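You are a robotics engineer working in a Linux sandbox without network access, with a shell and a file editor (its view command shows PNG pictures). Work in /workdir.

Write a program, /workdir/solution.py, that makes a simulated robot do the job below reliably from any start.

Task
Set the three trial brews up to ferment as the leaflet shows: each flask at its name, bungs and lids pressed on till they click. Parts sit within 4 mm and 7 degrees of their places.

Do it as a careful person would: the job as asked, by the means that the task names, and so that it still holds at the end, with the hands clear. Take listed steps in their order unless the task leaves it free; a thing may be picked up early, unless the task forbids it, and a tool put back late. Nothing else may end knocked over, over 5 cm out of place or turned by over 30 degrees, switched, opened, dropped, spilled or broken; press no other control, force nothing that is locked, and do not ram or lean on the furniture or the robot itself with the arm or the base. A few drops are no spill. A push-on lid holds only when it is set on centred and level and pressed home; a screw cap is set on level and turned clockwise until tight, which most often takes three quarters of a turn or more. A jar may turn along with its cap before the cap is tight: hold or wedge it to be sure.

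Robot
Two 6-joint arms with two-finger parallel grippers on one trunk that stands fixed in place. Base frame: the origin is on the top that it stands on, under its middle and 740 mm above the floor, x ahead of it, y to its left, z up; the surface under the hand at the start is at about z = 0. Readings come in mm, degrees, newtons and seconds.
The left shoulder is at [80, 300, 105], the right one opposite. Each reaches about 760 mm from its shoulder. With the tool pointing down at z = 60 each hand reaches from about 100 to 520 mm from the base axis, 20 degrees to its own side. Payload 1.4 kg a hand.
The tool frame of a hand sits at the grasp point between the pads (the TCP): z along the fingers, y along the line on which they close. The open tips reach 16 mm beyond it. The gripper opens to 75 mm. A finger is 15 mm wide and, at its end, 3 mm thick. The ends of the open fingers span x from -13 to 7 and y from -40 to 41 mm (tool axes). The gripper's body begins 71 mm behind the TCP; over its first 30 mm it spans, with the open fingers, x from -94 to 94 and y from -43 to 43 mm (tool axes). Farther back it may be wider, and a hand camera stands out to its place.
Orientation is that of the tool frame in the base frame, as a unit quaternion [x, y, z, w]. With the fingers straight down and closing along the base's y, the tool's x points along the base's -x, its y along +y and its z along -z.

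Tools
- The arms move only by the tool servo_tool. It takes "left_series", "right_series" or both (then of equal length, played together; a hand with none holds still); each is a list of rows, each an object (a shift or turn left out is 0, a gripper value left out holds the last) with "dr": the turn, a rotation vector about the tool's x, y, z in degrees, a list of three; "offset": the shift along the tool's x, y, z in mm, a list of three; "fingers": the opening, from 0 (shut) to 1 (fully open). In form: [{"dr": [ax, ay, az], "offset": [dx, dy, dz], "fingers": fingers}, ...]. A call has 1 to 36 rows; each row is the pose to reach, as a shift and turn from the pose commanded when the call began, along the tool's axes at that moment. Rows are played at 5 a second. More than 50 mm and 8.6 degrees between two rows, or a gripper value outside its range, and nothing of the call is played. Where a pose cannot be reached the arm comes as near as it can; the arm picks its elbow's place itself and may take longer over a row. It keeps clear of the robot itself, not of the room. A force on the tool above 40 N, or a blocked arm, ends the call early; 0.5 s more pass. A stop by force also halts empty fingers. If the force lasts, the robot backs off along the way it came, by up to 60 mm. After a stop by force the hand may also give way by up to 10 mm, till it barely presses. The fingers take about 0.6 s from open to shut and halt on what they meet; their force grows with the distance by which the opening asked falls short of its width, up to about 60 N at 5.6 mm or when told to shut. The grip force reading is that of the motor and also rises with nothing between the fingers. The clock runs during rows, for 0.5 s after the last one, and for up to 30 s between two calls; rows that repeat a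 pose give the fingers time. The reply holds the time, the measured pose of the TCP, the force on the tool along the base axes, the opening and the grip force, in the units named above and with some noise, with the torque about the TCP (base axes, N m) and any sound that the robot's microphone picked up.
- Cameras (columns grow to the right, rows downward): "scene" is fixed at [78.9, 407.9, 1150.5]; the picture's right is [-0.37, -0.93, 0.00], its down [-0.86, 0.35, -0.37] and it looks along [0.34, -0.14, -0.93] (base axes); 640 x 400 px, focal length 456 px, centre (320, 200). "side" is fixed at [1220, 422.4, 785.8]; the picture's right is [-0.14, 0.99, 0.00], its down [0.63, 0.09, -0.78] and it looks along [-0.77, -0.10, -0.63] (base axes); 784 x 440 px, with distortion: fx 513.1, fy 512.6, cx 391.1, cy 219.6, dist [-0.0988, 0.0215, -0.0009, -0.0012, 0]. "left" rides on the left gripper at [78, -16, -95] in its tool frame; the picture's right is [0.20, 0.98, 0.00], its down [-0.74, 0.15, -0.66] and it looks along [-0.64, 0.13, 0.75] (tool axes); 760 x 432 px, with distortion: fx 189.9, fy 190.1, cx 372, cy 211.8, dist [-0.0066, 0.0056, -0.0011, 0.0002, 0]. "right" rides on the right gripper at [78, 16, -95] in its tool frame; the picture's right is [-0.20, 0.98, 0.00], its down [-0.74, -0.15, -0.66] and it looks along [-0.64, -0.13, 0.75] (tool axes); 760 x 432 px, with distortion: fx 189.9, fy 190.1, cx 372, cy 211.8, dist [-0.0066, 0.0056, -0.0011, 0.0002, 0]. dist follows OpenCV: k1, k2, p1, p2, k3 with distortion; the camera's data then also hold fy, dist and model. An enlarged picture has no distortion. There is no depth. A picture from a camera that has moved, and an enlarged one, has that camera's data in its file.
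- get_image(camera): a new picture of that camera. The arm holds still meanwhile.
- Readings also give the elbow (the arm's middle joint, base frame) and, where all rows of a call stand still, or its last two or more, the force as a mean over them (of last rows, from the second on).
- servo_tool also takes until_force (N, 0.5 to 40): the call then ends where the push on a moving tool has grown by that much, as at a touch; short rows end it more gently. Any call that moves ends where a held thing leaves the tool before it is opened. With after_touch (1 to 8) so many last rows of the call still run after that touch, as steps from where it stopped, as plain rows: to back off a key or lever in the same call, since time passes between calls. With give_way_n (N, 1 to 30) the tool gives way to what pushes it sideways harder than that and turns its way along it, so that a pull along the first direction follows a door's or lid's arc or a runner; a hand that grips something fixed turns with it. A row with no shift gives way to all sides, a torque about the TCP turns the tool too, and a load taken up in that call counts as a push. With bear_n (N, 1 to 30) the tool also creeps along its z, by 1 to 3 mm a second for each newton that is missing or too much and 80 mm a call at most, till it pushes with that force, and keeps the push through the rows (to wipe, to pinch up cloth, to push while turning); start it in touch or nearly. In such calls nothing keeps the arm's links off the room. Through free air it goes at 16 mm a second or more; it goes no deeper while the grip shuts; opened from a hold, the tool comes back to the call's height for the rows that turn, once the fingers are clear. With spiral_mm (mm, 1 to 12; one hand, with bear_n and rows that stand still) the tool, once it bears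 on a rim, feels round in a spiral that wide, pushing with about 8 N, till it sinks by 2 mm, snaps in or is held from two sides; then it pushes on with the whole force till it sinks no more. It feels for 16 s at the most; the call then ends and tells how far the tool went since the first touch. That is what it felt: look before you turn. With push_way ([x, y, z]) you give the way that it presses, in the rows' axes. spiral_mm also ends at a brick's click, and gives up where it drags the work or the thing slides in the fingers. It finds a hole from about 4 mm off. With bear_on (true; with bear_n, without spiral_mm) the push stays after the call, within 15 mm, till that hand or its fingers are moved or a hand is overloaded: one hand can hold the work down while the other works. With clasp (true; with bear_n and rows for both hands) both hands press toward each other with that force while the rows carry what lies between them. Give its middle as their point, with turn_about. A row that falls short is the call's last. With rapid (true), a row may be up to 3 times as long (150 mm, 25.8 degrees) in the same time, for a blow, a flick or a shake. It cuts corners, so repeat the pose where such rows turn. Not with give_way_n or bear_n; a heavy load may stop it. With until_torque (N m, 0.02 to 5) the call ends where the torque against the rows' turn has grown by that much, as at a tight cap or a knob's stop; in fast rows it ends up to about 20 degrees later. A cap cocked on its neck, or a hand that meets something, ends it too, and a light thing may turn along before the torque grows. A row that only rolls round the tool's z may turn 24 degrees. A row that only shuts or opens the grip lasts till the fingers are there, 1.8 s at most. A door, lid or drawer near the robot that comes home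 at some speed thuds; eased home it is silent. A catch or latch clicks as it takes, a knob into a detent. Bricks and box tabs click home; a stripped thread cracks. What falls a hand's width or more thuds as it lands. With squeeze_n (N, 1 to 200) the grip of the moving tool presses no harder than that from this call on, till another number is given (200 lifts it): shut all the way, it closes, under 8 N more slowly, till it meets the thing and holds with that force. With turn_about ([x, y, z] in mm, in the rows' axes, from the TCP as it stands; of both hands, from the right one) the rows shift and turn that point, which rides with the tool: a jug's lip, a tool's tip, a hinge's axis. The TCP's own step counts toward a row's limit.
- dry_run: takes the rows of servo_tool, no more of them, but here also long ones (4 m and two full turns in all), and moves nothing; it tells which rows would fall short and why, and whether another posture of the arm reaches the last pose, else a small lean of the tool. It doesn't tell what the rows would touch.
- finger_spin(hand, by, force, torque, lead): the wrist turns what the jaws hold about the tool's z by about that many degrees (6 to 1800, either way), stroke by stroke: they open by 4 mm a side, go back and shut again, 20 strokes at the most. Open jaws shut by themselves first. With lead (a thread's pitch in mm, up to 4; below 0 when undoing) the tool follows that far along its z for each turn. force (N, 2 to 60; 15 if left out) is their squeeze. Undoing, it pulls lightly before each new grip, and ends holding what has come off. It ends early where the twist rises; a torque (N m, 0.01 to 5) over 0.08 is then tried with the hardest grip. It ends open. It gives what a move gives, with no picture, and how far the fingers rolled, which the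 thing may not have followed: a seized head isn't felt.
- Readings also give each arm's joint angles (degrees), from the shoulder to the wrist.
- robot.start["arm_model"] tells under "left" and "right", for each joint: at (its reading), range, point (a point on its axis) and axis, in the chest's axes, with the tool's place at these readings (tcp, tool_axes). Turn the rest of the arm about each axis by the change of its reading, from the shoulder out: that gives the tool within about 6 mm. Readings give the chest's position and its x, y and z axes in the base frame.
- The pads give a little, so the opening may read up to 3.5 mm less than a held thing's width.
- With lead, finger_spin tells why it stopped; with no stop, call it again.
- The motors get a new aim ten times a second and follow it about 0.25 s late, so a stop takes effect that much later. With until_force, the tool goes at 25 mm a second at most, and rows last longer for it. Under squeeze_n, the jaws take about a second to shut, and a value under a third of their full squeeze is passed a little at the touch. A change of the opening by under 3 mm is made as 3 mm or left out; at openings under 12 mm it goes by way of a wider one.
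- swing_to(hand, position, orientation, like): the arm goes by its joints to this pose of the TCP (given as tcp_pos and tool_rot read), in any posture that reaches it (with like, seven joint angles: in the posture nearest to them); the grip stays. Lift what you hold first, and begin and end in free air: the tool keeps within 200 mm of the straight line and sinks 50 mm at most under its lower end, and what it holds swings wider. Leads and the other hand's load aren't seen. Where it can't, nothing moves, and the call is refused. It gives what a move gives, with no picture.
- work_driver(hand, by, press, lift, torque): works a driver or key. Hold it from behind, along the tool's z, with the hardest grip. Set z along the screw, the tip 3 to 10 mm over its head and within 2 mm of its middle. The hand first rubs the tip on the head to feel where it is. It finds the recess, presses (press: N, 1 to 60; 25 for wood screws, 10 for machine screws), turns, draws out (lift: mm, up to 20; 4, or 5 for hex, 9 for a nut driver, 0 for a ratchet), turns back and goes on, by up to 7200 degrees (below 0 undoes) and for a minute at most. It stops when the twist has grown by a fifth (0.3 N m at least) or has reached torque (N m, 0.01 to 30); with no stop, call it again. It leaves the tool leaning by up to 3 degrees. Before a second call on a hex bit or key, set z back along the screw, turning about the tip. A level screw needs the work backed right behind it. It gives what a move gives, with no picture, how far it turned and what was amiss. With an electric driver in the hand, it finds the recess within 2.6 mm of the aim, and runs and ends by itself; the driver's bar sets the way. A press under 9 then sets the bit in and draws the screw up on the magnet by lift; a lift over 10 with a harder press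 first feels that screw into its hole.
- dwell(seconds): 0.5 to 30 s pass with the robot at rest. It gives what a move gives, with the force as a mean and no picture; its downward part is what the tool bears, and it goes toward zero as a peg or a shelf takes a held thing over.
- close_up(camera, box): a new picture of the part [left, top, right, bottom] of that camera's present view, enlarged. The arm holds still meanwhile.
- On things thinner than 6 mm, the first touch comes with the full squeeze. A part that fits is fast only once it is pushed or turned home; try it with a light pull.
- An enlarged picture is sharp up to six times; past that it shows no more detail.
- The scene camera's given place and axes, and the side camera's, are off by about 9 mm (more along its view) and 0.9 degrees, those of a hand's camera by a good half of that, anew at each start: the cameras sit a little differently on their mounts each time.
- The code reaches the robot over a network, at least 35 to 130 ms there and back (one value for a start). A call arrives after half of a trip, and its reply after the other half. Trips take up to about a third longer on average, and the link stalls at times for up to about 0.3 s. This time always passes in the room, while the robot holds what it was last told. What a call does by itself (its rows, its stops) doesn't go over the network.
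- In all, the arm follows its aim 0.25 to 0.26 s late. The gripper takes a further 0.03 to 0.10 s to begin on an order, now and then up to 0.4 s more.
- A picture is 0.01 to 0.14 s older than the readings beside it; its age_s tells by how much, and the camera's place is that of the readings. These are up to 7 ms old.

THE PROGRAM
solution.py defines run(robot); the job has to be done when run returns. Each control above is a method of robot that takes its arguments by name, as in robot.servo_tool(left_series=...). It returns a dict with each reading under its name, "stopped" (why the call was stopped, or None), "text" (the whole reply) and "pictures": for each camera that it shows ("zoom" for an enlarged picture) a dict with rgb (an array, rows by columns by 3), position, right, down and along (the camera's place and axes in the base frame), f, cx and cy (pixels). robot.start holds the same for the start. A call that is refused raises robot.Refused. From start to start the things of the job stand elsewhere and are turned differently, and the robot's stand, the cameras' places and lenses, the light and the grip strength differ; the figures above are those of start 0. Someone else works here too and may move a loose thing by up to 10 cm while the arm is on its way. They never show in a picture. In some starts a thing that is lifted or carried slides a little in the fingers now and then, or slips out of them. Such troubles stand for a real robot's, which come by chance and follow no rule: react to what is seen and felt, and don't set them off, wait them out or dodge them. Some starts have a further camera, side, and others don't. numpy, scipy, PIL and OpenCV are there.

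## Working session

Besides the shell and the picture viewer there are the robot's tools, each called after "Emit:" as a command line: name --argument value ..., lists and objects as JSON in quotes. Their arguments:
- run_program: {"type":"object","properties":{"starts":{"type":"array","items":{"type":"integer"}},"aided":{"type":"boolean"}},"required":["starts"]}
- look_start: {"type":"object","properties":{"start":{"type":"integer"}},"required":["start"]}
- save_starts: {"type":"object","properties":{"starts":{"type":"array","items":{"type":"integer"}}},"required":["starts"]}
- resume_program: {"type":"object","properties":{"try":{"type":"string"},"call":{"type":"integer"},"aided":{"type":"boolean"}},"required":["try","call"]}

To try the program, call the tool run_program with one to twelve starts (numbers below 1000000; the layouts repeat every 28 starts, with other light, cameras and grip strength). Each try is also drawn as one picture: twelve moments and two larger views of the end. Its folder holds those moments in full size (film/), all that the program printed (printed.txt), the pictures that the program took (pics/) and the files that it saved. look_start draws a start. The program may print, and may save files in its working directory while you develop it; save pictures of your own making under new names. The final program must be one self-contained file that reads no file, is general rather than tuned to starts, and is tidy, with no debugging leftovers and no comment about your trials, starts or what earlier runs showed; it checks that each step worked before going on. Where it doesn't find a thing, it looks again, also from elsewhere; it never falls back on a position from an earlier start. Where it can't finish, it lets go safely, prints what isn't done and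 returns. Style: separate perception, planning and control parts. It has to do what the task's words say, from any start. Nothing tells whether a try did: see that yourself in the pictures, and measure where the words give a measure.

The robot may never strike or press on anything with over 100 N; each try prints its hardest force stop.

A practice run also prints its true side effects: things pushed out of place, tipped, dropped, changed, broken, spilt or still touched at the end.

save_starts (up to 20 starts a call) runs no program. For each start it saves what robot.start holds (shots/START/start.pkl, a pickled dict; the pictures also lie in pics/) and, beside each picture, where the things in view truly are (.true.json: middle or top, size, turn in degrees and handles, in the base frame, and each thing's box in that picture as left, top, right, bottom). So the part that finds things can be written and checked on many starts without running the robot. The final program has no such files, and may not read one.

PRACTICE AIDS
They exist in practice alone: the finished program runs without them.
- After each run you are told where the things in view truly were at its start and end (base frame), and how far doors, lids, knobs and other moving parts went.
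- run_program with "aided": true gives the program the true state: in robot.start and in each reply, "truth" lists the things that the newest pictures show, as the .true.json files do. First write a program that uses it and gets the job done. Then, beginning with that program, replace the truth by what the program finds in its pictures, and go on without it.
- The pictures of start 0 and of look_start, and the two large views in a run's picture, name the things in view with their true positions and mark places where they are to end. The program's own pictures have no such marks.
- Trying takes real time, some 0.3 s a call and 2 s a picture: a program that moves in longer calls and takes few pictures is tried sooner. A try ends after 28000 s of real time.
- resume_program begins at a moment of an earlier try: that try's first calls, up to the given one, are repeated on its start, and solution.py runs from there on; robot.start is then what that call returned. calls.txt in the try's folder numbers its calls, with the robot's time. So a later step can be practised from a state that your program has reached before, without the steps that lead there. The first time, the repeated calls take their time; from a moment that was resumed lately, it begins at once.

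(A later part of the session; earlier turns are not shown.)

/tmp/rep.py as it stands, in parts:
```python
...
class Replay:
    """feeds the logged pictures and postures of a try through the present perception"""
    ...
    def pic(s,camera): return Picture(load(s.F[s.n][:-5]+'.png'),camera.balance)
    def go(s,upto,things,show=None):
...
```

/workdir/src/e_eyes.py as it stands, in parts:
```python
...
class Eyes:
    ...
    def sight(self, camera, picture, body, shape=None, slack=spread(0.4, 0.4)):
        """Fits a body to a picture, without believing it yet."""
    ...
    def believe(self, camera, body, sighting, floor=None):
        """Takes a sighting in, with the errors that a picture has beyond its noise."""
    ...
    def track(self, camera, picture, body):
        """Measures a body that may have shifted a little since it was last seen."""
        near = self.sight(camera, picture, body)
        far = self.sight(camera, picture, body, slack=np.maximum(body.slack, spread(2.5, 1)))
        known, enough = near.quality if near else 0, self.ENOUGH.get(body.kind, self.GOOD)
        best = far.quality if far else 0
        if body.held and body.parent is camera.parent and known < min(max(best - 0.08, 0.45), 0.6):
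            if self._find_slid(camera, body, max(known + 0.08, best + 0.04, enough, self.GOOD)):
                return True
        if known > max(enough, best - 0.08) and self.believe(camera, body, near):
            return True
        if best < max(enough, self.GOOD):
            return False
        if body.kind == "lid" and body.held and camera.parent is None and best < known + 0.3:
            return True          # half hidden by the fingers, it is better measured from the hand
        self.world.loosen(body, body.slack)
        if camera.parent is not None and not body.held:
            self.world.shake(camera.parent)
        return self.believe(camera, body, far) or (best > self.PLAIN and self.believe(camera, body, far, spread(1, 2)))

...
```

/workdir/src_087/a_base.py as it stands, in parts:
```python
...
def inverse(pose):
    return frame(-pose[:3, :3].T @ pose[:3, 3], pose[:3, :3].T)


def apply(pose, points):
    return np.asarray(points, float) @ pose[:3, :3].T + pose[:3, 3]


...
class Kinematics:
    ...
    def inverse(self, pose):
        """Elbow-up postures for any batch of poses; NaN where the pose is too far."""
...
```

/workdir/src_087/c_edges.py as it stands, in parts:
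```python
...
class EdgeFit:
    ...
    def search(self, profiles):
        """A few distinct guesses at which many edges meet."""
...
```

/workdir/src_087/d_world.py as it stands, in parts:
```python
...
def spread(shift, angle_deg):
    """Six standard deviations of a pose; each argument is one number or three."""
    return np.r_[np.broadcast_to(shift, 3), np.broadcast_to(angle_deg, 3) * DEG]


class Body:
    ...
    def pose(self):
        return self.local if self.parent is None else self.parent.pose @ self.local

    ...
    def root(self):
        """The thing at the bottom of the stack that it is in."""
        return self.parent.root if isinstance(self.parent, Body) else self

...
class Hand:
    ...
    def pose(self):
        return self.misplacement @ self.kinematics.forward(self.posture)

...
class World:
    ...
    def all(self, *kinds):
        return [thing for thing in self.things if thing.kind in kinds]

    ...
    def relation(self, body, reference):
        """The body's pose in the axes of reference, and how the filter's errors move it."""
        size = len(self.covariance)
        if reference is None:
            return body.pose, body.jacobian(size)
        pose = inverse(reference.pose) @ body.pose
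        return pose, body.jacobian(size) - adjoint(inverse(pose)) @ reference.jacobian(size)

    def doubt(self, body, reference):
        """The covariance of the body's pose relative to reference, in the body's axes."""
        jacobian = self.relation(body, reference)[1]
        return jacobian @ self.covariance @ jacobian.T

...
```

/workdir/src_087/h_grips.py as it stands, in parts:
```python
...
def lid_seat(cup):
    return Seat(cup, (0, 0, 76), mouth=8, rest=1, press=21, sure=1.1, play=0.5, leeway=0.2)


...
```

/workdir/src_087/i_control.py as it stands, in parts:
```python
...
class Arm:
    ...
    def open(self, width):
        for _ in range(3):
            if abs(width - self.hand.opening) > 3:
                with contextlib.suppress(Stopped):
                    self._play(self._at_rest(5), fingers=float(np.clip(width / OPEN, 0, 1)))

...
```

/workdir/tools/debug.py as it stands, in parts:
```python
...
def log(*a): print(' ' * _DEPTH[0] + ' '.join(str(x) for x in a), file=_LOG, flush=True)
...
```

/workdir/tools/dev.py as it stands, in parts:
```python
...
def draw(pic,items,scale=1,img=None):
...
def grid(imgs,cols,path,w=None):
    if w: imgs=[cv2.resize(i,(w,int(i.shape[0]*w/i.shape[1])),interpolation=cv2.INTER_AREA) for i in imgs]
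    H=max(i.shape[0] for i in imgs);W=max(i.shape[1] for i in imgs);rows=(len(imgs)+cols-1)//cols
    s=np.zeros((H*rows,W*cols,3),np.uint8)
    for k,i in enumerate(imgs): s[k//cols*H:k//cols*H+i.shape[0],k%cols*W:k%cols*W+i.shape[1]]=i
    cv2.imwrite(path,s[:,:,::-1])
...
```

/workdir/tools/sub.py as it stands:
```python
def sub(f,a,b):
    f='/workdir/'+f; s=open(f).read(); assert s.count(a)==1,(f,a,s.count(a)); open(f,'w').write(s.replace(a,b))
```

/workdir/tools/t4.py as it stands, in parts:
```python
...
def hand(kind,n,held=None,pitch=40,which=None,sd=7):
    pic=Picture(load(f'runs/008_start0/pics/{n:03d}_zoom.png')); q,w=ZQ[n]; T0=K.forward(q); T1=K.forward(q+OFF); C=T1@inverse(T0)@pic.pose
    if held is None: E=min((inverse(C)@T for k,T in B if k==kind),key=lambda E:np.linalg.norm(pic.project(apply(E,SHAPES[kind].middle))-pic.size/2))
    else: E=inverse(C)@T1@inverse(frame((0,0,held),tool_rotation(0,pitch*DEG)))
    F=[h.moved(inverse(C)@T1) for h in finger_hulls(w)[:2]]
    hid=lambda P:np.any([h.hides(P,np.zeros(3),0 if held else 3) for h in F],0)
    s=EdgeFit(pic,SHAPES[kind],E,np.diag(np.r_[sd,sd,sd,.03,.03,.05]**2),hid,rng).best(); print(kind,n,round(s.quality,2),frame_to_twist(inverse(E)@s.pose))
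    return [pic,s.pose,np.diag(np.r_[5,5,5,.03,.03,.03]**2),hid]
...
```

```bash
cd /workdir && sed -n 672,790p runs/087_start238/log.txt | cut -c1-130 | grep -v "round\| miss \| bear "; grep -n "def lid_seat" -A12 src/*.py; grep -n "class Seat" -A62 src/h_grips.py src/g_plan.py | cut -d- -f3-
```

```text
  leaving 0.88 h-4/p34
  [633] left lid 73/73 off [-40.1 -55.6  38.3] tilt [ 2.  -0.8] w 40.3
  [636] side cup 95/95, lid 74/84 off [-3.  -2.5 30.6] tilt [ 3.1 -0.2] w 40.3
  [637] left cup 82/83, lid 67/72 off [-2.2 -1.1 31.5] tilt [ 1.3 -0.2] w 40.3
  [639] left cup 80/80, lid 67/71 off [ 1.3  0.2 21.5] tilt [-0.2 -0.1] w 40.3
  [639 t751] _lower L on cup h-4/p34
   [641] left cup 73/72, lid 71/73 off [ 0.6  0.3 11.2] tilt [ 0.2 -0.2] w 40.3
   [643] left cup 71/83, lid 71/71 off [-4.  -0.3  5.8] tilt [-0.4 -0.2] w 40.3
   [644] press 6.3 [466.4 298.3 249.4] F [-3.6, -1.2, 3.1]
   [645] left cup 72/80, lid 71/71 off [-4.  -0.   6.1] tilt [ 2.4 -0.1] w 40.3
   [646] press 8.4 [468.7 297.  250.7] F [-5.1, 1.1, 3.3]
   [647] left cup 83/83, lid 73/73 off [-2.7 -0.1  5.6] tilt [3.2 0.7] w 40.3
   [648] press 9.5 [470.  299.5 250.1] F [-3.1, -0.3, 6.2]
   [649] left cup 76/76, lid 74/74 off [-2.4  0.2  5.6] tilt [3.8 1.1] w 40.3
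  [652] left cup 51/82, lid 72/73 off [ 0.5  1.6 27.9] tilt [-0.2 -0.1] w 40.3
  [654] left cup 79/80, lid 73/73 off [ 2.   0.7 20.6] tilt [0.6 0.1] w 40.3
  [656] left cup 79/80, lid 72/72 off [ 2.9 -1.1 16.2] tilt [0.7 0.2] w 40.3
  [658] left cup 77/71, lid 71/71 off [ 3.3  0.9 14.5] tilt [ 0.3 -0. ] w 40.3
  [660] left cup 80/80, lid 72/72 off [ 4.  -2.2 14.9] tilt [ 0.1 -0.1] w 40.3
  [662] left cup 78/69, lid 71/71 off [ 2.6  1.1 15.6] tilt [ 0.4 -0.1] w 40.3
  [662 t777] _lower L on cup h-4/p34
   [664] left cup 66/77, lid 72/72 off [-3.   0.9 13.1] tilt [-0.3 -0.3] w 40.3
   [666] left cup 77/78, lid 71/71 off [-0.3  0.1 11.9] tilt [-0.7  0.3] w 40.3
  [668] left cup 52/79, lid 73/74 off [ 1.6  0.  26. ] tilt [0.9 0.2] w 40.3
  [670] left cup 79/78, lid 72/73 off [-0.6  1.8 20.3] tilt [0.4 0.1] w 40.3
  [672] left cup 78/70, lid 72/72 off [ 0.  -1.5 16.7] tilt [ 0.4 -0.3] w 40.3
  [674] left cup 70/78, lid 71/71 off [-6.4  0.1 18.4] tilt [-0.4  0. ] w 40.3
  [676] left cup 76/76, lid 73/72 off [ 1.3 -0.6 15.5] tilt [3.1 0.3] w 40.3
  [678] left cup 75/76, lid 72/72 off [ 0.8  1.2 17.1] tilt [2.5 0.6] w 40.3
  [678 t796] _lower L on cup h-4/p34
   [680] left cup 75/76, lid 73/73 off [ 0.2  1.5 10.7] tilt [2.2 0.3] w 40.3
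   [682] left cup 76/67, lid 73/73 off [ 0.4  1.1 10.9] tilt [0.8 0.3] w 40.3
  [684] left cup 51/79, lid 74/74 off [ 5.4  1.5 25.5] tilt [3.2 0.4] w 40.3
  [686] left cup 77/78, lid 72/73 off [-0.6  0.5 21.2] tilt [0.8 0. ] w 40.3
  [688] left cup 70/77, lid 72/72 off [ 1.1  1.2 13.9] tilt [0.7 0.2] w 40.3
  [690] left cup 72/77, lid 72/72 off [-0.4 -3.  15.1] tilt [ 0.9 -0.3] w 40.3
  [692] left cup 73/77, lid 72/72 off [ 1.1 -0.4 15.1] tilt [1.4 0.2] w 40.3
  [692 t813] _lower L on cup h-4/p34
   [694] left cup 74/71, lid 71/71 off [ 1.9 -0.  10.2] tilt [1.1 0.3] w 40.3
   [696] left cup 76/77, lid 71/71 off [ 2.6 -0.  10.7] tilt [-0.2  0.1] w 40.3
  [698] left cup 54/81, lid 74/74 off [ 4.5  0.4 27.6] tilt [2.1 0.1] w 40.3
  [700] left cup 79/79, lid 73/73 off [ 3.1  0.3 21.6] tilt [ 0.6 -0. ] w 40.3
  [702] left cup 77/71, lid 71/71 off [ 4.   0.2 14.5] tilt [ 0.7 -0.2] w 40.3
  [702 t825] _lower L on cup h-4/p34
   [704] left cup 66/80, lid 73/73 off [-0.2 -0.5 11.7] tilt [ 0.  -0.2] w 40.3
   [706] left cup 64/68, lid 72/71 off [ 2.8 -0.1 11.8] tilt [-0.6 -0. ] w 40.3
  [708] left cup 52/80, lid 73/73 off [ 0.4  0.4 25.7] tilt [0.8 0.1] w 40.3
  [710] left cup 79/80, lid 72/72 off [-2.7 -1.2 21.2] tilt [0.4 0.1] w 40.3
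  [712] left cup 69/77, lid 73/73 off [-7.8 -1.1 18. ] tilt [-0.1  0. ] w 40.3
  [714] left cup 75/75, lid 72/72 off [-0.6  1.3 16.5] tilt [3.3 0.6] w 40.3
  [716] left cup 78/78, lid 73/73 off [-1.3  2.  16.2] tilt [2.6 0.5] w 40.3
  [718] left cup 77/77, lid 72/72 off [-0.8 -0.4 17.3] tilt [2.6 0.4] w 40.3
  [718 t844] _lower L on cup h-4/p34
   [720] left cup 76/84, lid 73/73 off [-0.9 -0.3 10.4] tilt [2.6 0.5] w 40.3
   [722] left cup 78/78, lid 73/73 off [-1.  -0.2 11. ] tilt [0.5 0.5] w 40.3
  FAIL put the lid catches on the way in
 [723 t850] recover the lid catches on the way in
 [723 t850] put L on cup
  leaving 0.54 h-3/p34
  [726] left lid 70/71 off [ 1.4  0.1 29.7] tilt [3.  0.2] w 40.3
  [729] side cup 20/95, lid 71/83 off [ 4.1  2.6 30.5] tilt [5.8 0.6] w 40.3
  [730] left cup 24/79, lid 68/73 off [ 4.6 -0.1 28. ] tilt [4.4 1. ] w 40.3
  [732] left cup 81/81, lid 68/71 off [ 0.6  2.1 22.7] tilt [-0.1 -0.1] w 40.3
  [734] left cup 70/78, lid 69/70 off [-5.1 -3.1 17.3] tilt [-0.  -0.2] w 40.3
  [736] left cup 73/74, lid 70/71 off [ 4.6  1.2 15.7] tilt [3.2 0.3] w 40.3
src/h_grips.py:144:def lid_seat(cup):
src/h_grips.py-145-    return Seat(cup, (0, 0, 76), mouth=8, rest=1, press=21, sure=1.1, play=0.5, leeway=0.2)
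src/h_grips.py-146-
src/h_grips.py-147-
src/h_grips.py-148-def bench_seat(position):
src/h_grips.py-149-    return Seat(None, position, play=10, leeway=3)
src/h_grips.py-150-
src/h_grips.py-151-
src/h_grips.py-152-def holder_seat(holder):
src/h_grips.py-153-    """From up here a thing can be taken with the hand leaning farther, which makes the arm reach farther."""
src/h_grips.py-154-    return Seat(holder, (-40, 0, 32), play=10, leeway=2)
src/h_grips.py-155-
src/h_grips.py-156-
src/h_grips.py:60:class Seat:
    """A place for a thing, in the axes of its base (None is the bench). Heights count from that place."""

    def __init__(self, base, position, yaw=0.0, mouth=0.0, rest=0.0, press=0.0, sure=0.0, play=3.0, leeway=0.0,
                 shove=0.0):
        """mouth: the height at which the thing begins to go in; rest: the height down to which it is carried;
        press: about the force in N at which it clicks; sure: the share of that from which a thing that looks
        to be down truly is; play: how far it can sit off centre; leeway: how much worse than well it may be
        aimed; shove: how far along x it is pushed once it is in."""
        self.base, self.local = base, upright(position, yaw)
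        self.bases = [base] if base else []
        # The points of the thing that have to meet an opening, and the heights at which they do.
        self.tips, self.mouths = np.zeros((1, 3)), np.array([mouth])
        self.mouth, self.rest, self.press, self.sure = mouth, rest, press, sure
        self.play, self.leeway, self.shove = play, leeway, shove
        self.drop = 0.0 if press else rest
        self.hover = mouth + (18.0 if base else 30.0)

    @property
    def pose(self):
        return self.local if self.base is None else self.base.pose @ self.local

    def aimed(self, shift):
        """The same seat, moved by a shift in the base's axes."""
        seat = copy.copy(self)
        seat.local = shifted(self.local, shift if self.base is None else shift @ self.base.pose[:3, :3])
        return seat

    def course(self, height):
        """Where the thing is carried at a height."""
        return np.array([np.interp(height, (3, 11), (self.shove, 0)), 0, height])

    def offsets(self, thing):
        """Where the thing's tips are, counted from where they are to be."""
        return apply(inverse(self.pose) @ thing.pose, self.tips) - self.tips

    def height(self, thing):
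        return self.offsets(thing)[0, 2]

    def holds(self, thing):
        """Whether the thing sits here, as nearly as a camera can tell."""
        x, y, z = self.offsets(thing)[0]
        return np.hypot(x, y) < self.play + 6 and abs(z) < (5 if self.press else 3.5) and tilt_of(thing.pose) < 7 * DEG


class TubeSeat(Seat):
    """The tube's long leg goes into the jar's lid, and then its short leg into a bung."""

    COLLAR = np.array([TUBE_SPAN, 0, 116])

    def __init__(self, bung, jar):
        super().__init__(bung, (0, 0, bung.shape.height), mouth=64, play=0.5, leeway=0.9)
        self.jar, self.bases = jar, [bung, jar]
        self.tips, self.mouths = np.array([(TUBE_SPAN, 0, 96), (0, 0, 0)]), np.array([20, 64])

    @property
    def pose(self):
        mouth = super().pose[:3, 3]
        x, y, _ = mouth - apply(self.jar.pose, self.jar.shape.height * UP)
        return upright(mouth, np.arctan2(y, x)) @ frame(-self.COLLAR)

    def course(self, height):
        hole = apply(inverse(self.pose) @ self.jar.pose, self.jar.shape.height * UP)
```

```bash
cd /workdir && cp src_087/e_eyes.py src/e_eyes.py && cat > /tmp/q3.py <<'E'
exec(open('/tmp/rep.py').read())
R=Replay('runs/087_start238',615); J=R.J
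lid=min(R.W.all('lid'),key=lambda t:np.linalg.norm(t.pose[:2,3]-(125,93))); cup=J.placed['cup','plum']; seat=lid_seat(cup); R.hand.opening=68.6
ims=[]
for N in (643,674):
    R.go(N-1,{'lid':lid,'cup':cup})
    R.n=N; c=R.E.cameras['left']; p=R.pic(c); R.n=N-1
    exp=R.W.relation(cup,c)[0]
    print('doubt',np.sqrt(np.diag(R.W.doubt(cup,c))))
    near=R.E.sight(c,p,cup); far=R.E.sight(c,p,cup,slack=np.maximum(cup.slack, spread(2.5, 1)))
    for s in (near,far):
        top=np.array([0,0,80.]); a=apply(c.pose@s.pose,top)-apply(c.pose@exp,top); b=apply(c.pose@s.pose,top*0)-apply(c.pose@exp,top*0)
        print(N,s.quality,'top',a,'bottom',b, s.twist)
    ims+=[draw(p,[(cup.shape,x,(255,0,255)),(lid.shape,inverse(c.pose)@lid.pose,(255,255,0))],2) for x in (exp,near.pose,far.pose)]
print(ims[0].shape)
def crop(i,box): h,w=i.shape[:2]; return cv2.resize(i[int(box[1]*h):int(box[3]*h),int(box[0]*w):int(box[2]*w)],(520,760))
grid([crop(i,(.33,.0,.72,1)) for i in ims[:3]],3,'/tmp/a.png')
grid([crop(i,(.33,.0,.72,1)) for i in ims[3:]],3,'/tmp/b.png')
E
python3 /tmp/q3.py
```

```text
doubt [0.45 0.41 0.35 0.   0.   0.07]
643 0.7105364987105224 top [ 3.03  0.93 -1.37] bottom [ 1.81 -0.01 -1.36] [-0.45  0.19 -0.25  0.    0.02  0.  ]
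643 0.8215476989200313 top [ 6.78  0.74 -4.86] bottom [ 4.61  0.32 -4.83] [-0.02 -0.08  0.02 -0.   -0.   -0.  ]
doubt [0.58 0.51 0.46 0.   0.01 0.09]
674 0.7418499049898184 top [ 1.9   0.15 -1.61] bottom [ 0.19  0.17 -1.59] [-0.76  0.08  1.48  0.   -0.02 -0.  ]
674 0.7712772790675493 top [ 5.94  0.3  -4.77] bottom [ 1.17 -0.1  -4.61] [ 0.07  0.    0.09 -0.   -0.   -0.  ]
(868, 1520, 3)
```

View /tmp/b.png

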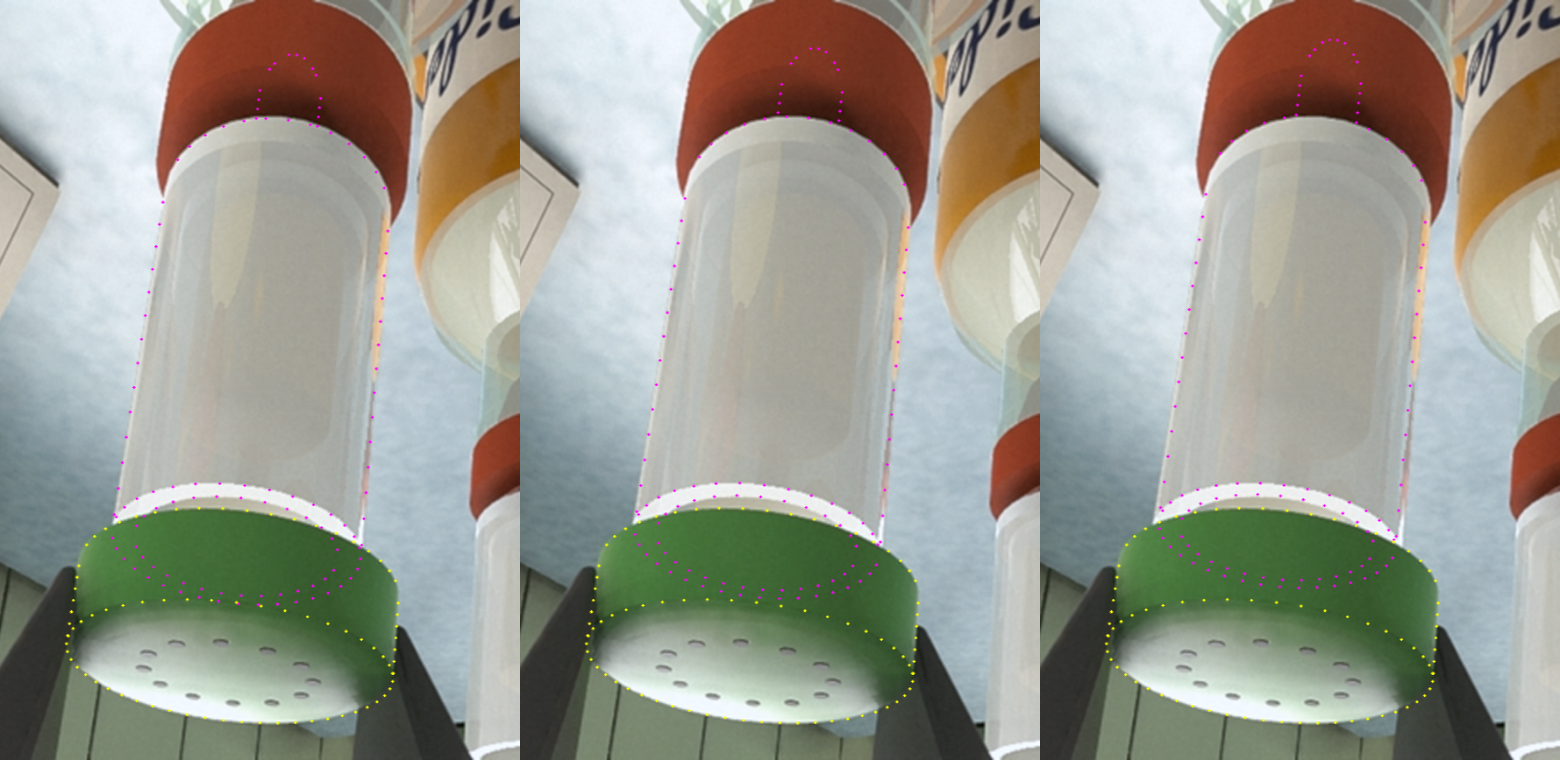

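```bash
cd /workdir && cat > /tmp/s1.py <<'E'
import re,glob,collections,numpy as np
rows=[]
for f in sorted(glob.glob('runs/08[1-7]_*/log.txt')):
    L=open(f).read().split('\n'); cur=None
    for l in L:
        if re.search(r'\] put [LR] on cup',l): cur=dict(f=f,low=0,ev=[],pressed=False,kind=None); rows.append(cur)
        elif re.search(r'\] (confirm|take|recover|place) ',l): cur=None
        if cur is None: continue
        if '_lower' in l and 'FAIL' not in l: cur['low']+=1
        if '] press' in l: cur['pressed']=True
        m=re.search(r'\[(\d+)\] (left|right) cup( NO)? ([\d-]+)/([\d-]+), (lid|float)( NO)? \S+ off \[(.*?)\]',l)
        if m:
            cur['kind']=m[6]; a,b=[int(x) if x!='-' else 0 for x in (m[4],m[5])]; off=[float(x) for x in m[8].split()]
            if b-a>=8 and not m[3]: cur['ev'].append((int(m[1]),a,b,off,cur['pressed'],cur['low']))
for k in ('lid','float'):
    R=[r for r in rows if r['kind']==k]; print(k,len(R),'with',sum(bool(r['ev']) for r in R), 'low with',np.mean([r['low'] for r in R if r['ev']]),'without',np.mean([r['low'] for r in R if not r['ev']]))
    for r in R:
        if r['ev'] and (k=='lid'): print(r['f'][5:17],r['low'],[(e[1],e[2],e[3][0],e[3][2],'P' if e[4] else '') for e in r['ev'][:3]])
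E
python3 /tmp/s1.py
```

```text
lid 120 with 13 low with 2.3846153846153846 without 1.0934579439252337
083_start140 1 [(73, 82, -4.0, 5.5, ''), (76, 84, -3.4, 3.8, 'P')]
083_start143 3 [(58, 73, -5.3, 12.1, ''), (57, 81, -0.7, 30.7, ''), (63, 74, -2.3, 12.3, '')]
083_start159 1 [(63, 71, -6.0, 6.7, 'P')]
084_start211 1 [(59, 68, -3.0, 9.0, '')]
085_start212 1 [(73, 82, -2.9, 4.3, 'P')]
085_start218 1 [(58, 66, -2.0, 3.8, '')]
086_start228 1 [(62, 74, -2.5, 4.9, '')]
087_start229 1 [(64, 74, -4.7, 2.3, '')]
087_start236 2 [(81, 89, 0.6, 6.2, 'P')]
087_start238 6 [(71, 83, -4.0, 5.8, ''), (72, 80, -4.0, 6.1, 'P'), (51, 82, 0.5, 27.9, 'P')]
087_start238 6 [(24, 79, 4.6, 28.0, ''), (70, 78, -5.1, 17.3, ''), (56, 82, 5.8, 26.4, '')]
087_start238 6 [(65, 74, -6.0, 15.1, ''), (73, 83, -3.0, 6.5, ''), (65, 81, 0.2, 23.4, '')]
087_start238 1 [(71, 81, -4.9, 6.0, ''), (73, 83, -6.2, 6.7, 'P'), (77, 85, -4.5, 6.2, 'P')]
float 119 with 1 low with 1.0 without 1.0084745762711864
```

```bash
cd /workdir && diff src/e_eyes.py src_087/e_eyes.py; python3 - <<'E'
exec(open('tools/sub.py').read())
sub('src/e_eyes.py','''        if known > max(enough, best - 0.08) and self.believe(camera, body, near):
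            return True
''','''        # Under a lid, the inner wall of a clear cup can pass for the outline of one that stands farther off.
        lead = 0.18 if body.kind == "cup" and body.root.kind == "stand" else 0.08
        if known > max(enough, best - lead) and self.believe(camera, body, near):
            return True
''')
E
python3 /tmp/q.py; tools/build.sh None /workdir/runs/087_start238/ck_615.pkl
```

```text
622 left [True] lid [126.11  91.87  -0.45] cup [0.16 0.22 6.14] [-0.05 -0.2 ] off [-327.32 -225.86 -228.82] [-0.   -0.14]
625 left [True] lid [126.12  91.81  -0.47] cup [0.15 0.22 6.14] [-0.04 -0.2 ] off [-327.3  -225.89 -228.85] [-0.02 -0.12]
627 left [True] lid [ 5.76  0.66 19.16] cup [0.15 0.22 6.14] [-0.04 -0.2 ] off [-326.65 -225.74 -228.8 ] [-0.33  0.11]
629 left [True] lid [ 5.67  0.66 19.25] cup [0.15 0.22 6.14] [-0.04 -0.2 ] off [-325.43 -224.56 -199.06] [-0.15 -0.04]
633 left [True] lid [ 5.59  0.67 19.27] cup [0.13 0.36 6.13] [-0.04 -0.2 ] off [-43.34 -53.08  38.62] [ 1.86 -0.99]
636 side [True, True] lid [ 7.52 -1.06 16.58] cup [0.32 0.4  6.13] [ 0.01 -0.16] off [-2.92 -1.83 31.1 ] [ 3.09 -0.41]
637 left [True, True] lid [ 6.91  0.25 17.03] cup [0.35 0.04 6.06] [ 0.05 -0.23] off [-2.28 -0.88 31.5 ] [ 1.21 -0.32]
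639 left [True, True] lid [ 6.71  0.37 17.42] cup [0.35 0.03 6.06] [ 0.07 -0.23] off [ 1.34  0.27 21.51] [-0.29  0.  ]
641 left [True, True] lid [ 6.54  0.43 17.71] cup [0.39 0.07 6.02] [ 0.17 -0.17] off [ 0.55  0.28 11.25] [ 0.11 -0.11]
643 left [True, True] lid [ 6.43  0.48 17.96] cup [0.39 0.1  5.98] [ 0.23 -0.14] off [1.59 0.32 1.71] [ 0.1  -0.11]
645 left [True, True] lid [ 6.35  0.5  18.12] cup [-1.93  1.02  5.71] [2.79 0.43] off [-4.11  0.01  5.76] [ 2.49 -0.13]
647 left [True, True] lid [ 6.29  0.52 18.24] cup [-2.1   1.3   5.64] [3.36 0.67] off [-3.03 -0.25  5.68] [3.18 0.63]
649 left [True, True] lid [ 6.24  0.53 18.34] cup [-2.56  1.43  5.51] [3.62 0.77] off [-2.95  0.31  5.86] [3.82 0.69]
```

Emit:
resume_program --try "087_start238" --call 615

```text
start 238: the program ran to its end; ended at 916 s after 152 calls; force stops 0; side effects: none; picture: runs/089_start238/film.png
truly, at the start (base frame, mm): flask stand middle [431.0, 266.0, 12.0], turned -135.0 degrees; cider flask middle [484.0, 526.0, 78.0], turned -112.0 degrees; plum wine flask middle [620.0, 511.0, 78.0], turned -125.0 degrees; ginger beer flask middle [793.0, 542.0, 78.0], turned -123.0 degrees; catch jar middle [682.0, 307.0, 58.0], turned -109.0 degrees; airlock cup middle [327.0, 6.0, 52.0], turned -140.0 degrees; airlock float middle [211.0, 236.0, 15.0], turned -132.0 degrees; airlock cup middle [274.0, -40.0, 52.0], turned -140.0 degrees; airlock float middle [202.0, 133.0, 15.0], turned -116.0 degrees; blow-off tube middle [247.0, -124.0, 88.0], turned 130.0 degrees; bored bung middle [235.0, 90.0, 14.0], turned -134.0 degrees; bored bung middle [172.0, 30.0, 14.0], turned -139.0 degrees; bored bung middle [135.0, -57.0, 14.0], turned -156.0 degrees; airlock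 lid middle [49.0, 113.0, 6.0], turned -121.0 degrees; airlock lid middle [125.0, 82.0, 6.0], turned -169.0 degrees; airlock holder middle [270.0, -43.0, 35.0], turned -140.0 degrees
truly, at the end (base frame, mm): flask stand middle [431.0, 266.0, 12.0], turned -135.0 degrees; cider flask middle [537.0, 363.0, 86.0], turned -144.0 degrees; plum wine flask middle [464.0, 287.0, 86.0], turned -148.0 degrees; ginger beer flask middle [387.0, 217.0, 86.0], turned 169.0 degrees; catch jar middle [323.0, 153.0, 66.0], turned -142.0 degrees; airlock cup middle [538.0, 363.0, 195.0], turned -85.0 degrees; airlock cup middle [464.0, 288.0, 195.0], turned -3.0 degrees; blow-off tube middle [358.0, 187.0, 141.0], turned -135.0 degrees; bored bung middle [464.0, 287.0, 161.0], turned -58.0 degrees; bored bung middle [387.0, 217.0, 161.0], turned -101.0 degrees; bored bung middle [537.0, 363.0, 161.0], turned -54.0 degrees; airlock lid middle [538.0, 363.0, 235.0], turned 55.0 degrees; airlock lid middle [464.0, 288.0, 235.0], turned -139.0 degrees; airlock holder middle [269.0, -41.0, 35.0], turned -140.0 degrees; leaflet middle [586.0, 0.0, 133.0], turned -132.0 degrees
own ci 0.2,-0.5 pl -0.4,-0.3 gi -0.6,-1.3 wa 1.8,-1.2
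placed 14 calls 767 sim 916 real 369 wait 346 []
```

```bash
cd /workdir; cut -c1-150 runs/089_start238/log.txt | grep -v "round\| miss \| bear " | sed -n 12,36p; tools/build.sh None; cat src/k_task.py
```

```text
  leaving 0.92 h-3/p34
  [635] left lid 70/69 off [ -2.9 -72.6  29.5] tilt [-1.9 -0.8] w 40.0
  [638] side cup 91/92, lid 73/82 off [-3.  -1.9 30.6] tilt [2.8 0.2] w 40.0
  [639] left cup 83/83, lid 68/71 off [-2.2  0.  31.8] tilt [ 1.2 -0.1] w 40.0
  [641] left cup 81/81, lid 68/70 off [ 0.3 -0.7 19.8] tilt [0.1 0.1] w 40.0
  [643] left cup 81/80, lid 70/72 off [ 1.8  0.1 15.3] tilt [ 0.2 -0.3] w 40.0
  [643 t758] _lower L on cup h-3/p34
   [645] left cup 69/74, lid 70/71 off [1.  0.6 9.3] tilt [-0.1 -0.2] w 40.0
   [647] left cup 68/80, lid 70/71 off [0.5 0.4 2.3] tilt [ 0.2 -0.3] w 40.0
   [648] press 6.3 [463.5 298.6 248.7] F [-1.7, 0.4, 3.5]
   [649] left cup 71/77, lid 71/71 off [-0.5  0.1  2.3] tilt [ 0.1 -0.2] w 40.0
  [649 t764] _fasten L on cup 
   [650] press 8.4 [462.3 297.4 250.4] F [0.9, 0.3, 8.2]
   [651] left cup 71/79, lid 71/71 off [-1.2 -0.1  3. ] tilt [ 0.3 -0.3] w 40.0
   [652] press 14.7 [461.1 297.6 250.3] F [-3.4, -1.0, 11.2]
   [653] left cup 72/78, lid 71/71 off [-1.7 -0.2  3.4] tilt [ 0.5 -0.3] w 40.0
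   !! 654 ['heard: snap']
   [654] press 19.9 [461.8 296.9 250.5] F [-0.3, -0.2, 14.8]
   [655] left cup 77/79, lid 71/71 off [-2.4 -0.3  4. ] tilt [ 0.5 -0.3] w 40.0
  [655 t770] _let_go L on cup h-3/p34
 [657 t774] confirm L lid on cup
  [659] left cup 66/71, lid 81/81 at [ 0.8 -0.1 76.2] tilt 0.6
== checkpoint 659 placed 12 real 119 wait 111
[659 t777] place lid:ci
 chose ('lid', 'cider') 0.5 [ 48.9 124.1]
# ======================================================================================
# TASK
# ======================================================================================

AIRLOCKED = ("plum", "cider")
# The leaflet's steps in their order. Each is a list of (kind of thing, brew that it is for), in any order.
LEAFLET = [[(name, name) for name in VESSELS[::-1]],
           [("bung", name) for name in BREWS[::-1]],
           *([(kind, name) for name in AIRLOCKED] for kind in ("cup", "float", "lid")),
           [("tube", "ginger")]]
LOOKOUT = np.array([0, -20, -10, -12, 0, 0]) * DEG
# Bearings of the left and the right arm, counted outwards, for looking past them and with them.
BEARINGS = np.array([(70, -30), (-30, 30), (25, 0), (110, 70)]) * DEG
PARKED = 70 * DEG


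class Job:
    TRIES = 8

    def __init__(self, robot):
        self.link, self.world = Link(robot), World()
        arms = [Arm(self.link, self.world, side) for side in self.world.hands]
        self.eyes = Eyes(self.link, self.world)
        self.finder, self.planner = Finder(self.eyes), Planner(self.world)
        self.handlers = {arm.hand: Handler(arm, self.finder, self.planner) for arm in arms}
        self.placed = {}

    # ---------------------------------------------------------------- finding

    def wake(self):
        """Raises the arms over everything that may stand on the bench, and sets the cameras up."""
        for camera in self.eyes.fixed:
            self.eyes.balance_colours(camera, self.eyes.take(camera))
        for hand, handler in self.handlers.items():
            handler.arm.synchronise()
            handler.arm.open(OPEN)
            handler.arm.back_off(max(225 - hand.home[2], 10) * UP, 0.4)
            handler.arm.follow_postures(np.linspace(hand.posture, LOOKOUT + hand.posture * np.eye(6)[0], 20), 0.6)
            self.eyes.balance_colours(handler.camera, self.eyes.take(handler.camera))
            self.eyes.find_fingers(handler.camera)

    def lookouts(self):
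        """Yields with the arms turned one way after another."""
        for bearings in BEARINGS:
            for handler, bearing in zip(self.handlers.values(), bearings):
                with contextlib.suppress(Failure):
                    handler.park(bearing)
            yield

    def survey(self):
        """Finds all things: from overhead where they show plainly, and else with any camera and in any part."""
        def search(cameras, least_view):
            for camera in cameras:
                if self.finder.missing():
                    self.finder.search(camera, least_view)
            self.world.fence = Fence(self.world)

        search([self.eyes.overhead], 0.8)
        for count, _ in enumerate(self.lookouts(), 1):
            search([self.eyes.overhead], 0.8 - 0.1 * count)
            for handler in self.handlers.values():
                self.eyes.look_round(handler.camera, self.eyes.take(handler.camera))
            if count >= 3 and not self.finder.missing():
                return
        self.finder.doubt_holder()
        for _ in self.lookouts():
            search(self.eyes.cameras.values(), 0.3)
            if not self.finder.missing():
                return
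        raise Failure("not found: " + ", ".join(self.finder.missing()))

    def find(self, thing):
        """Finds a thing that was lost from sight, with any camera and the arms in any place."""
        for _ in itertools.chain([None], self.lookouts()):
            if any(self.finder.trace(thing, camera) for camera in self.eyes.cameras.values()):
                return
        raise Lost(thing)

    # ---------------------------------------------------------------- placing

    def seat(self, kind, name):
        if kind in VESSELS:
            return well_seat(self.world.one("stand"), name)
        if kind == "bung":
            return bung_seat(self.placed[name, name])
        if kind == "cup":
            return cup_seat(self.placed["bung", name])
        if kind == "tube":
            return TubeSeat(self.placed["bung", name], self.placed["water", "water"])
        return (float_seat if kind == "float" else lid_seat)(self.placed["cup", name])

    def spare(self, kind, name):
        """The things that can fill a target: the one that is in it but not fast, or else those in no target."""
        spare = [thing for thing in self.world.all(kind) if thing not in self.placed.values()]
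        return ([thing for thing in spare if thing.parent is self.seat(kind, name).base]
                or [thing for thing in spare if thing.root.kind != "stand"])

    def choose(self, targets):
        """A target and a transfer to it; else a transfer that brings a thing nearer, and no target."""
        for self.world.daring in (0.0, 0.5, 1.0):
            for target in targets:
                transfer = self.planner.direct(self.spare(*target), self.seat(*target))
                if transfer:
                    return target, transfer
            for target in targets:
                for thing in self.spare(*target):
                    transfer = self.planner.ferry(thing, self.seat(*target))
                    if transfer:
                        return None, transfer
        self.world.berth = 0.0
        raise Failure(f"no arm can bring the {targets[0][0]} to its place")

    def place(self, targets):
        """Fills one of the targets, or gets nearer to that."""
        target, transfer = self.choose(targets)
        handler = self.handlers[transfer.hand]
        for other in self.handlers.values():
            if other is not handler:
                with contextlib.suppress(Failure):
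                    other.park(PARKED)
        self.insist(handler, lambda: handler.load or handler.take(transfer.thing, transfer.grip, transfer.seat))
        self.insist(handler, lambda: handler.put(transfer.seat))
        if target and handler.clicked:
            self.placed[target] = transfer.thing
        handler.confirm(transfer.thing, transfer.seat)
        if target:
            self.check_float(handler, transfer.thing)
            self.placed[target] = transfer.thing

    def insist(self, handler, action):
        """Does something, and again after a failure as long as the hand keeps its hold."""
        for _ in range(2):
            try:
                return action()
            except Failure as failure:
                if handler.load is None or not handler.has_hold():
                    raise
                self.recover(failure)
        return action()

    def check_float(self, handler, thing):
        """A float is hidden in its cup, but for a look from above."""
        if thing.kind == "float":
            for bearing in BEARINGS[:, 0]:
                with contextlib.suppress(Failure):
                    handler.park(bearing)
                seen = self.eyes.sees_float(self.eyes.overhead, thing.parent)
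                if seen:
                    return
                if seen is not None and self.finder.find_again(thing, self.eyes.overhead):
                    raise Failure("the float has fallen beside its cup")

    def recover(self, failure):
        lost = [failure.thing] if isinstance(failure, Lost) else []
        for handler in self.handlers.values():
            lost.append(handler.notice_drop())
            handler.withdraw()
        for thing in filter(None, dict.fromkeys(lost)):
            if thing.held:
                self.handlers[thing.parent].watch(thing)
            else:
                self.find(thing)
        self.placed = {target: thing for target, thing in self.placed.items() if thing.parent}

    def step(self, targets):
        """Does one step of the leaflet."""
        trouble = None
        for _ in range(self.TRIES + len(targets)):
            try:
                if trouble:
                    self.recover(trouble)
                for handler in self.handlers.values():
                    handler.put_aside()
                self.place([target for target in targets if target not in self.placed])
                trouble, self.world.berth, self.planner.whim = None, 0.0, 0.0
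            except (Failure, np.linalg.LinAlgError) as failure:
                trouble, self.planner.whim = failure, 0.5 * bool(trouble)
            if all(target in self.placed for target in targets):
                return
        raise trouble or Failure("too many tries")

    def work(self):
        if not self.world.things:
            self.wake()
            self.survey()
        for targets in LEAFLET:
            if any(target not in self.placed for target in targets):
                self.step(targets)

    def leave(self):
        """Lets go of what is held, and takes the hands clear."""
        for handler in self.handlers.values():
            for action in (handler.notice_drop, handler.put_aside, handler.put_aside, handler.set_down,
                           lambda: handler.park(PARKED)):
                with contextlib.suppress(Failure):
                    action()

    def undone(self):
        return [f"{kind} ({name})" for targets in LEAFLET for kind, name in targets if (kind, name) not in self.placed]


def run(robot):
    job = Job(robot)
    try:
        job.work()
    except Failure as failure:
        print(f"Stopped, because {failure}. Not in place: {', '.join(job.undone())}.")
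    finally:
        job.leave()
```

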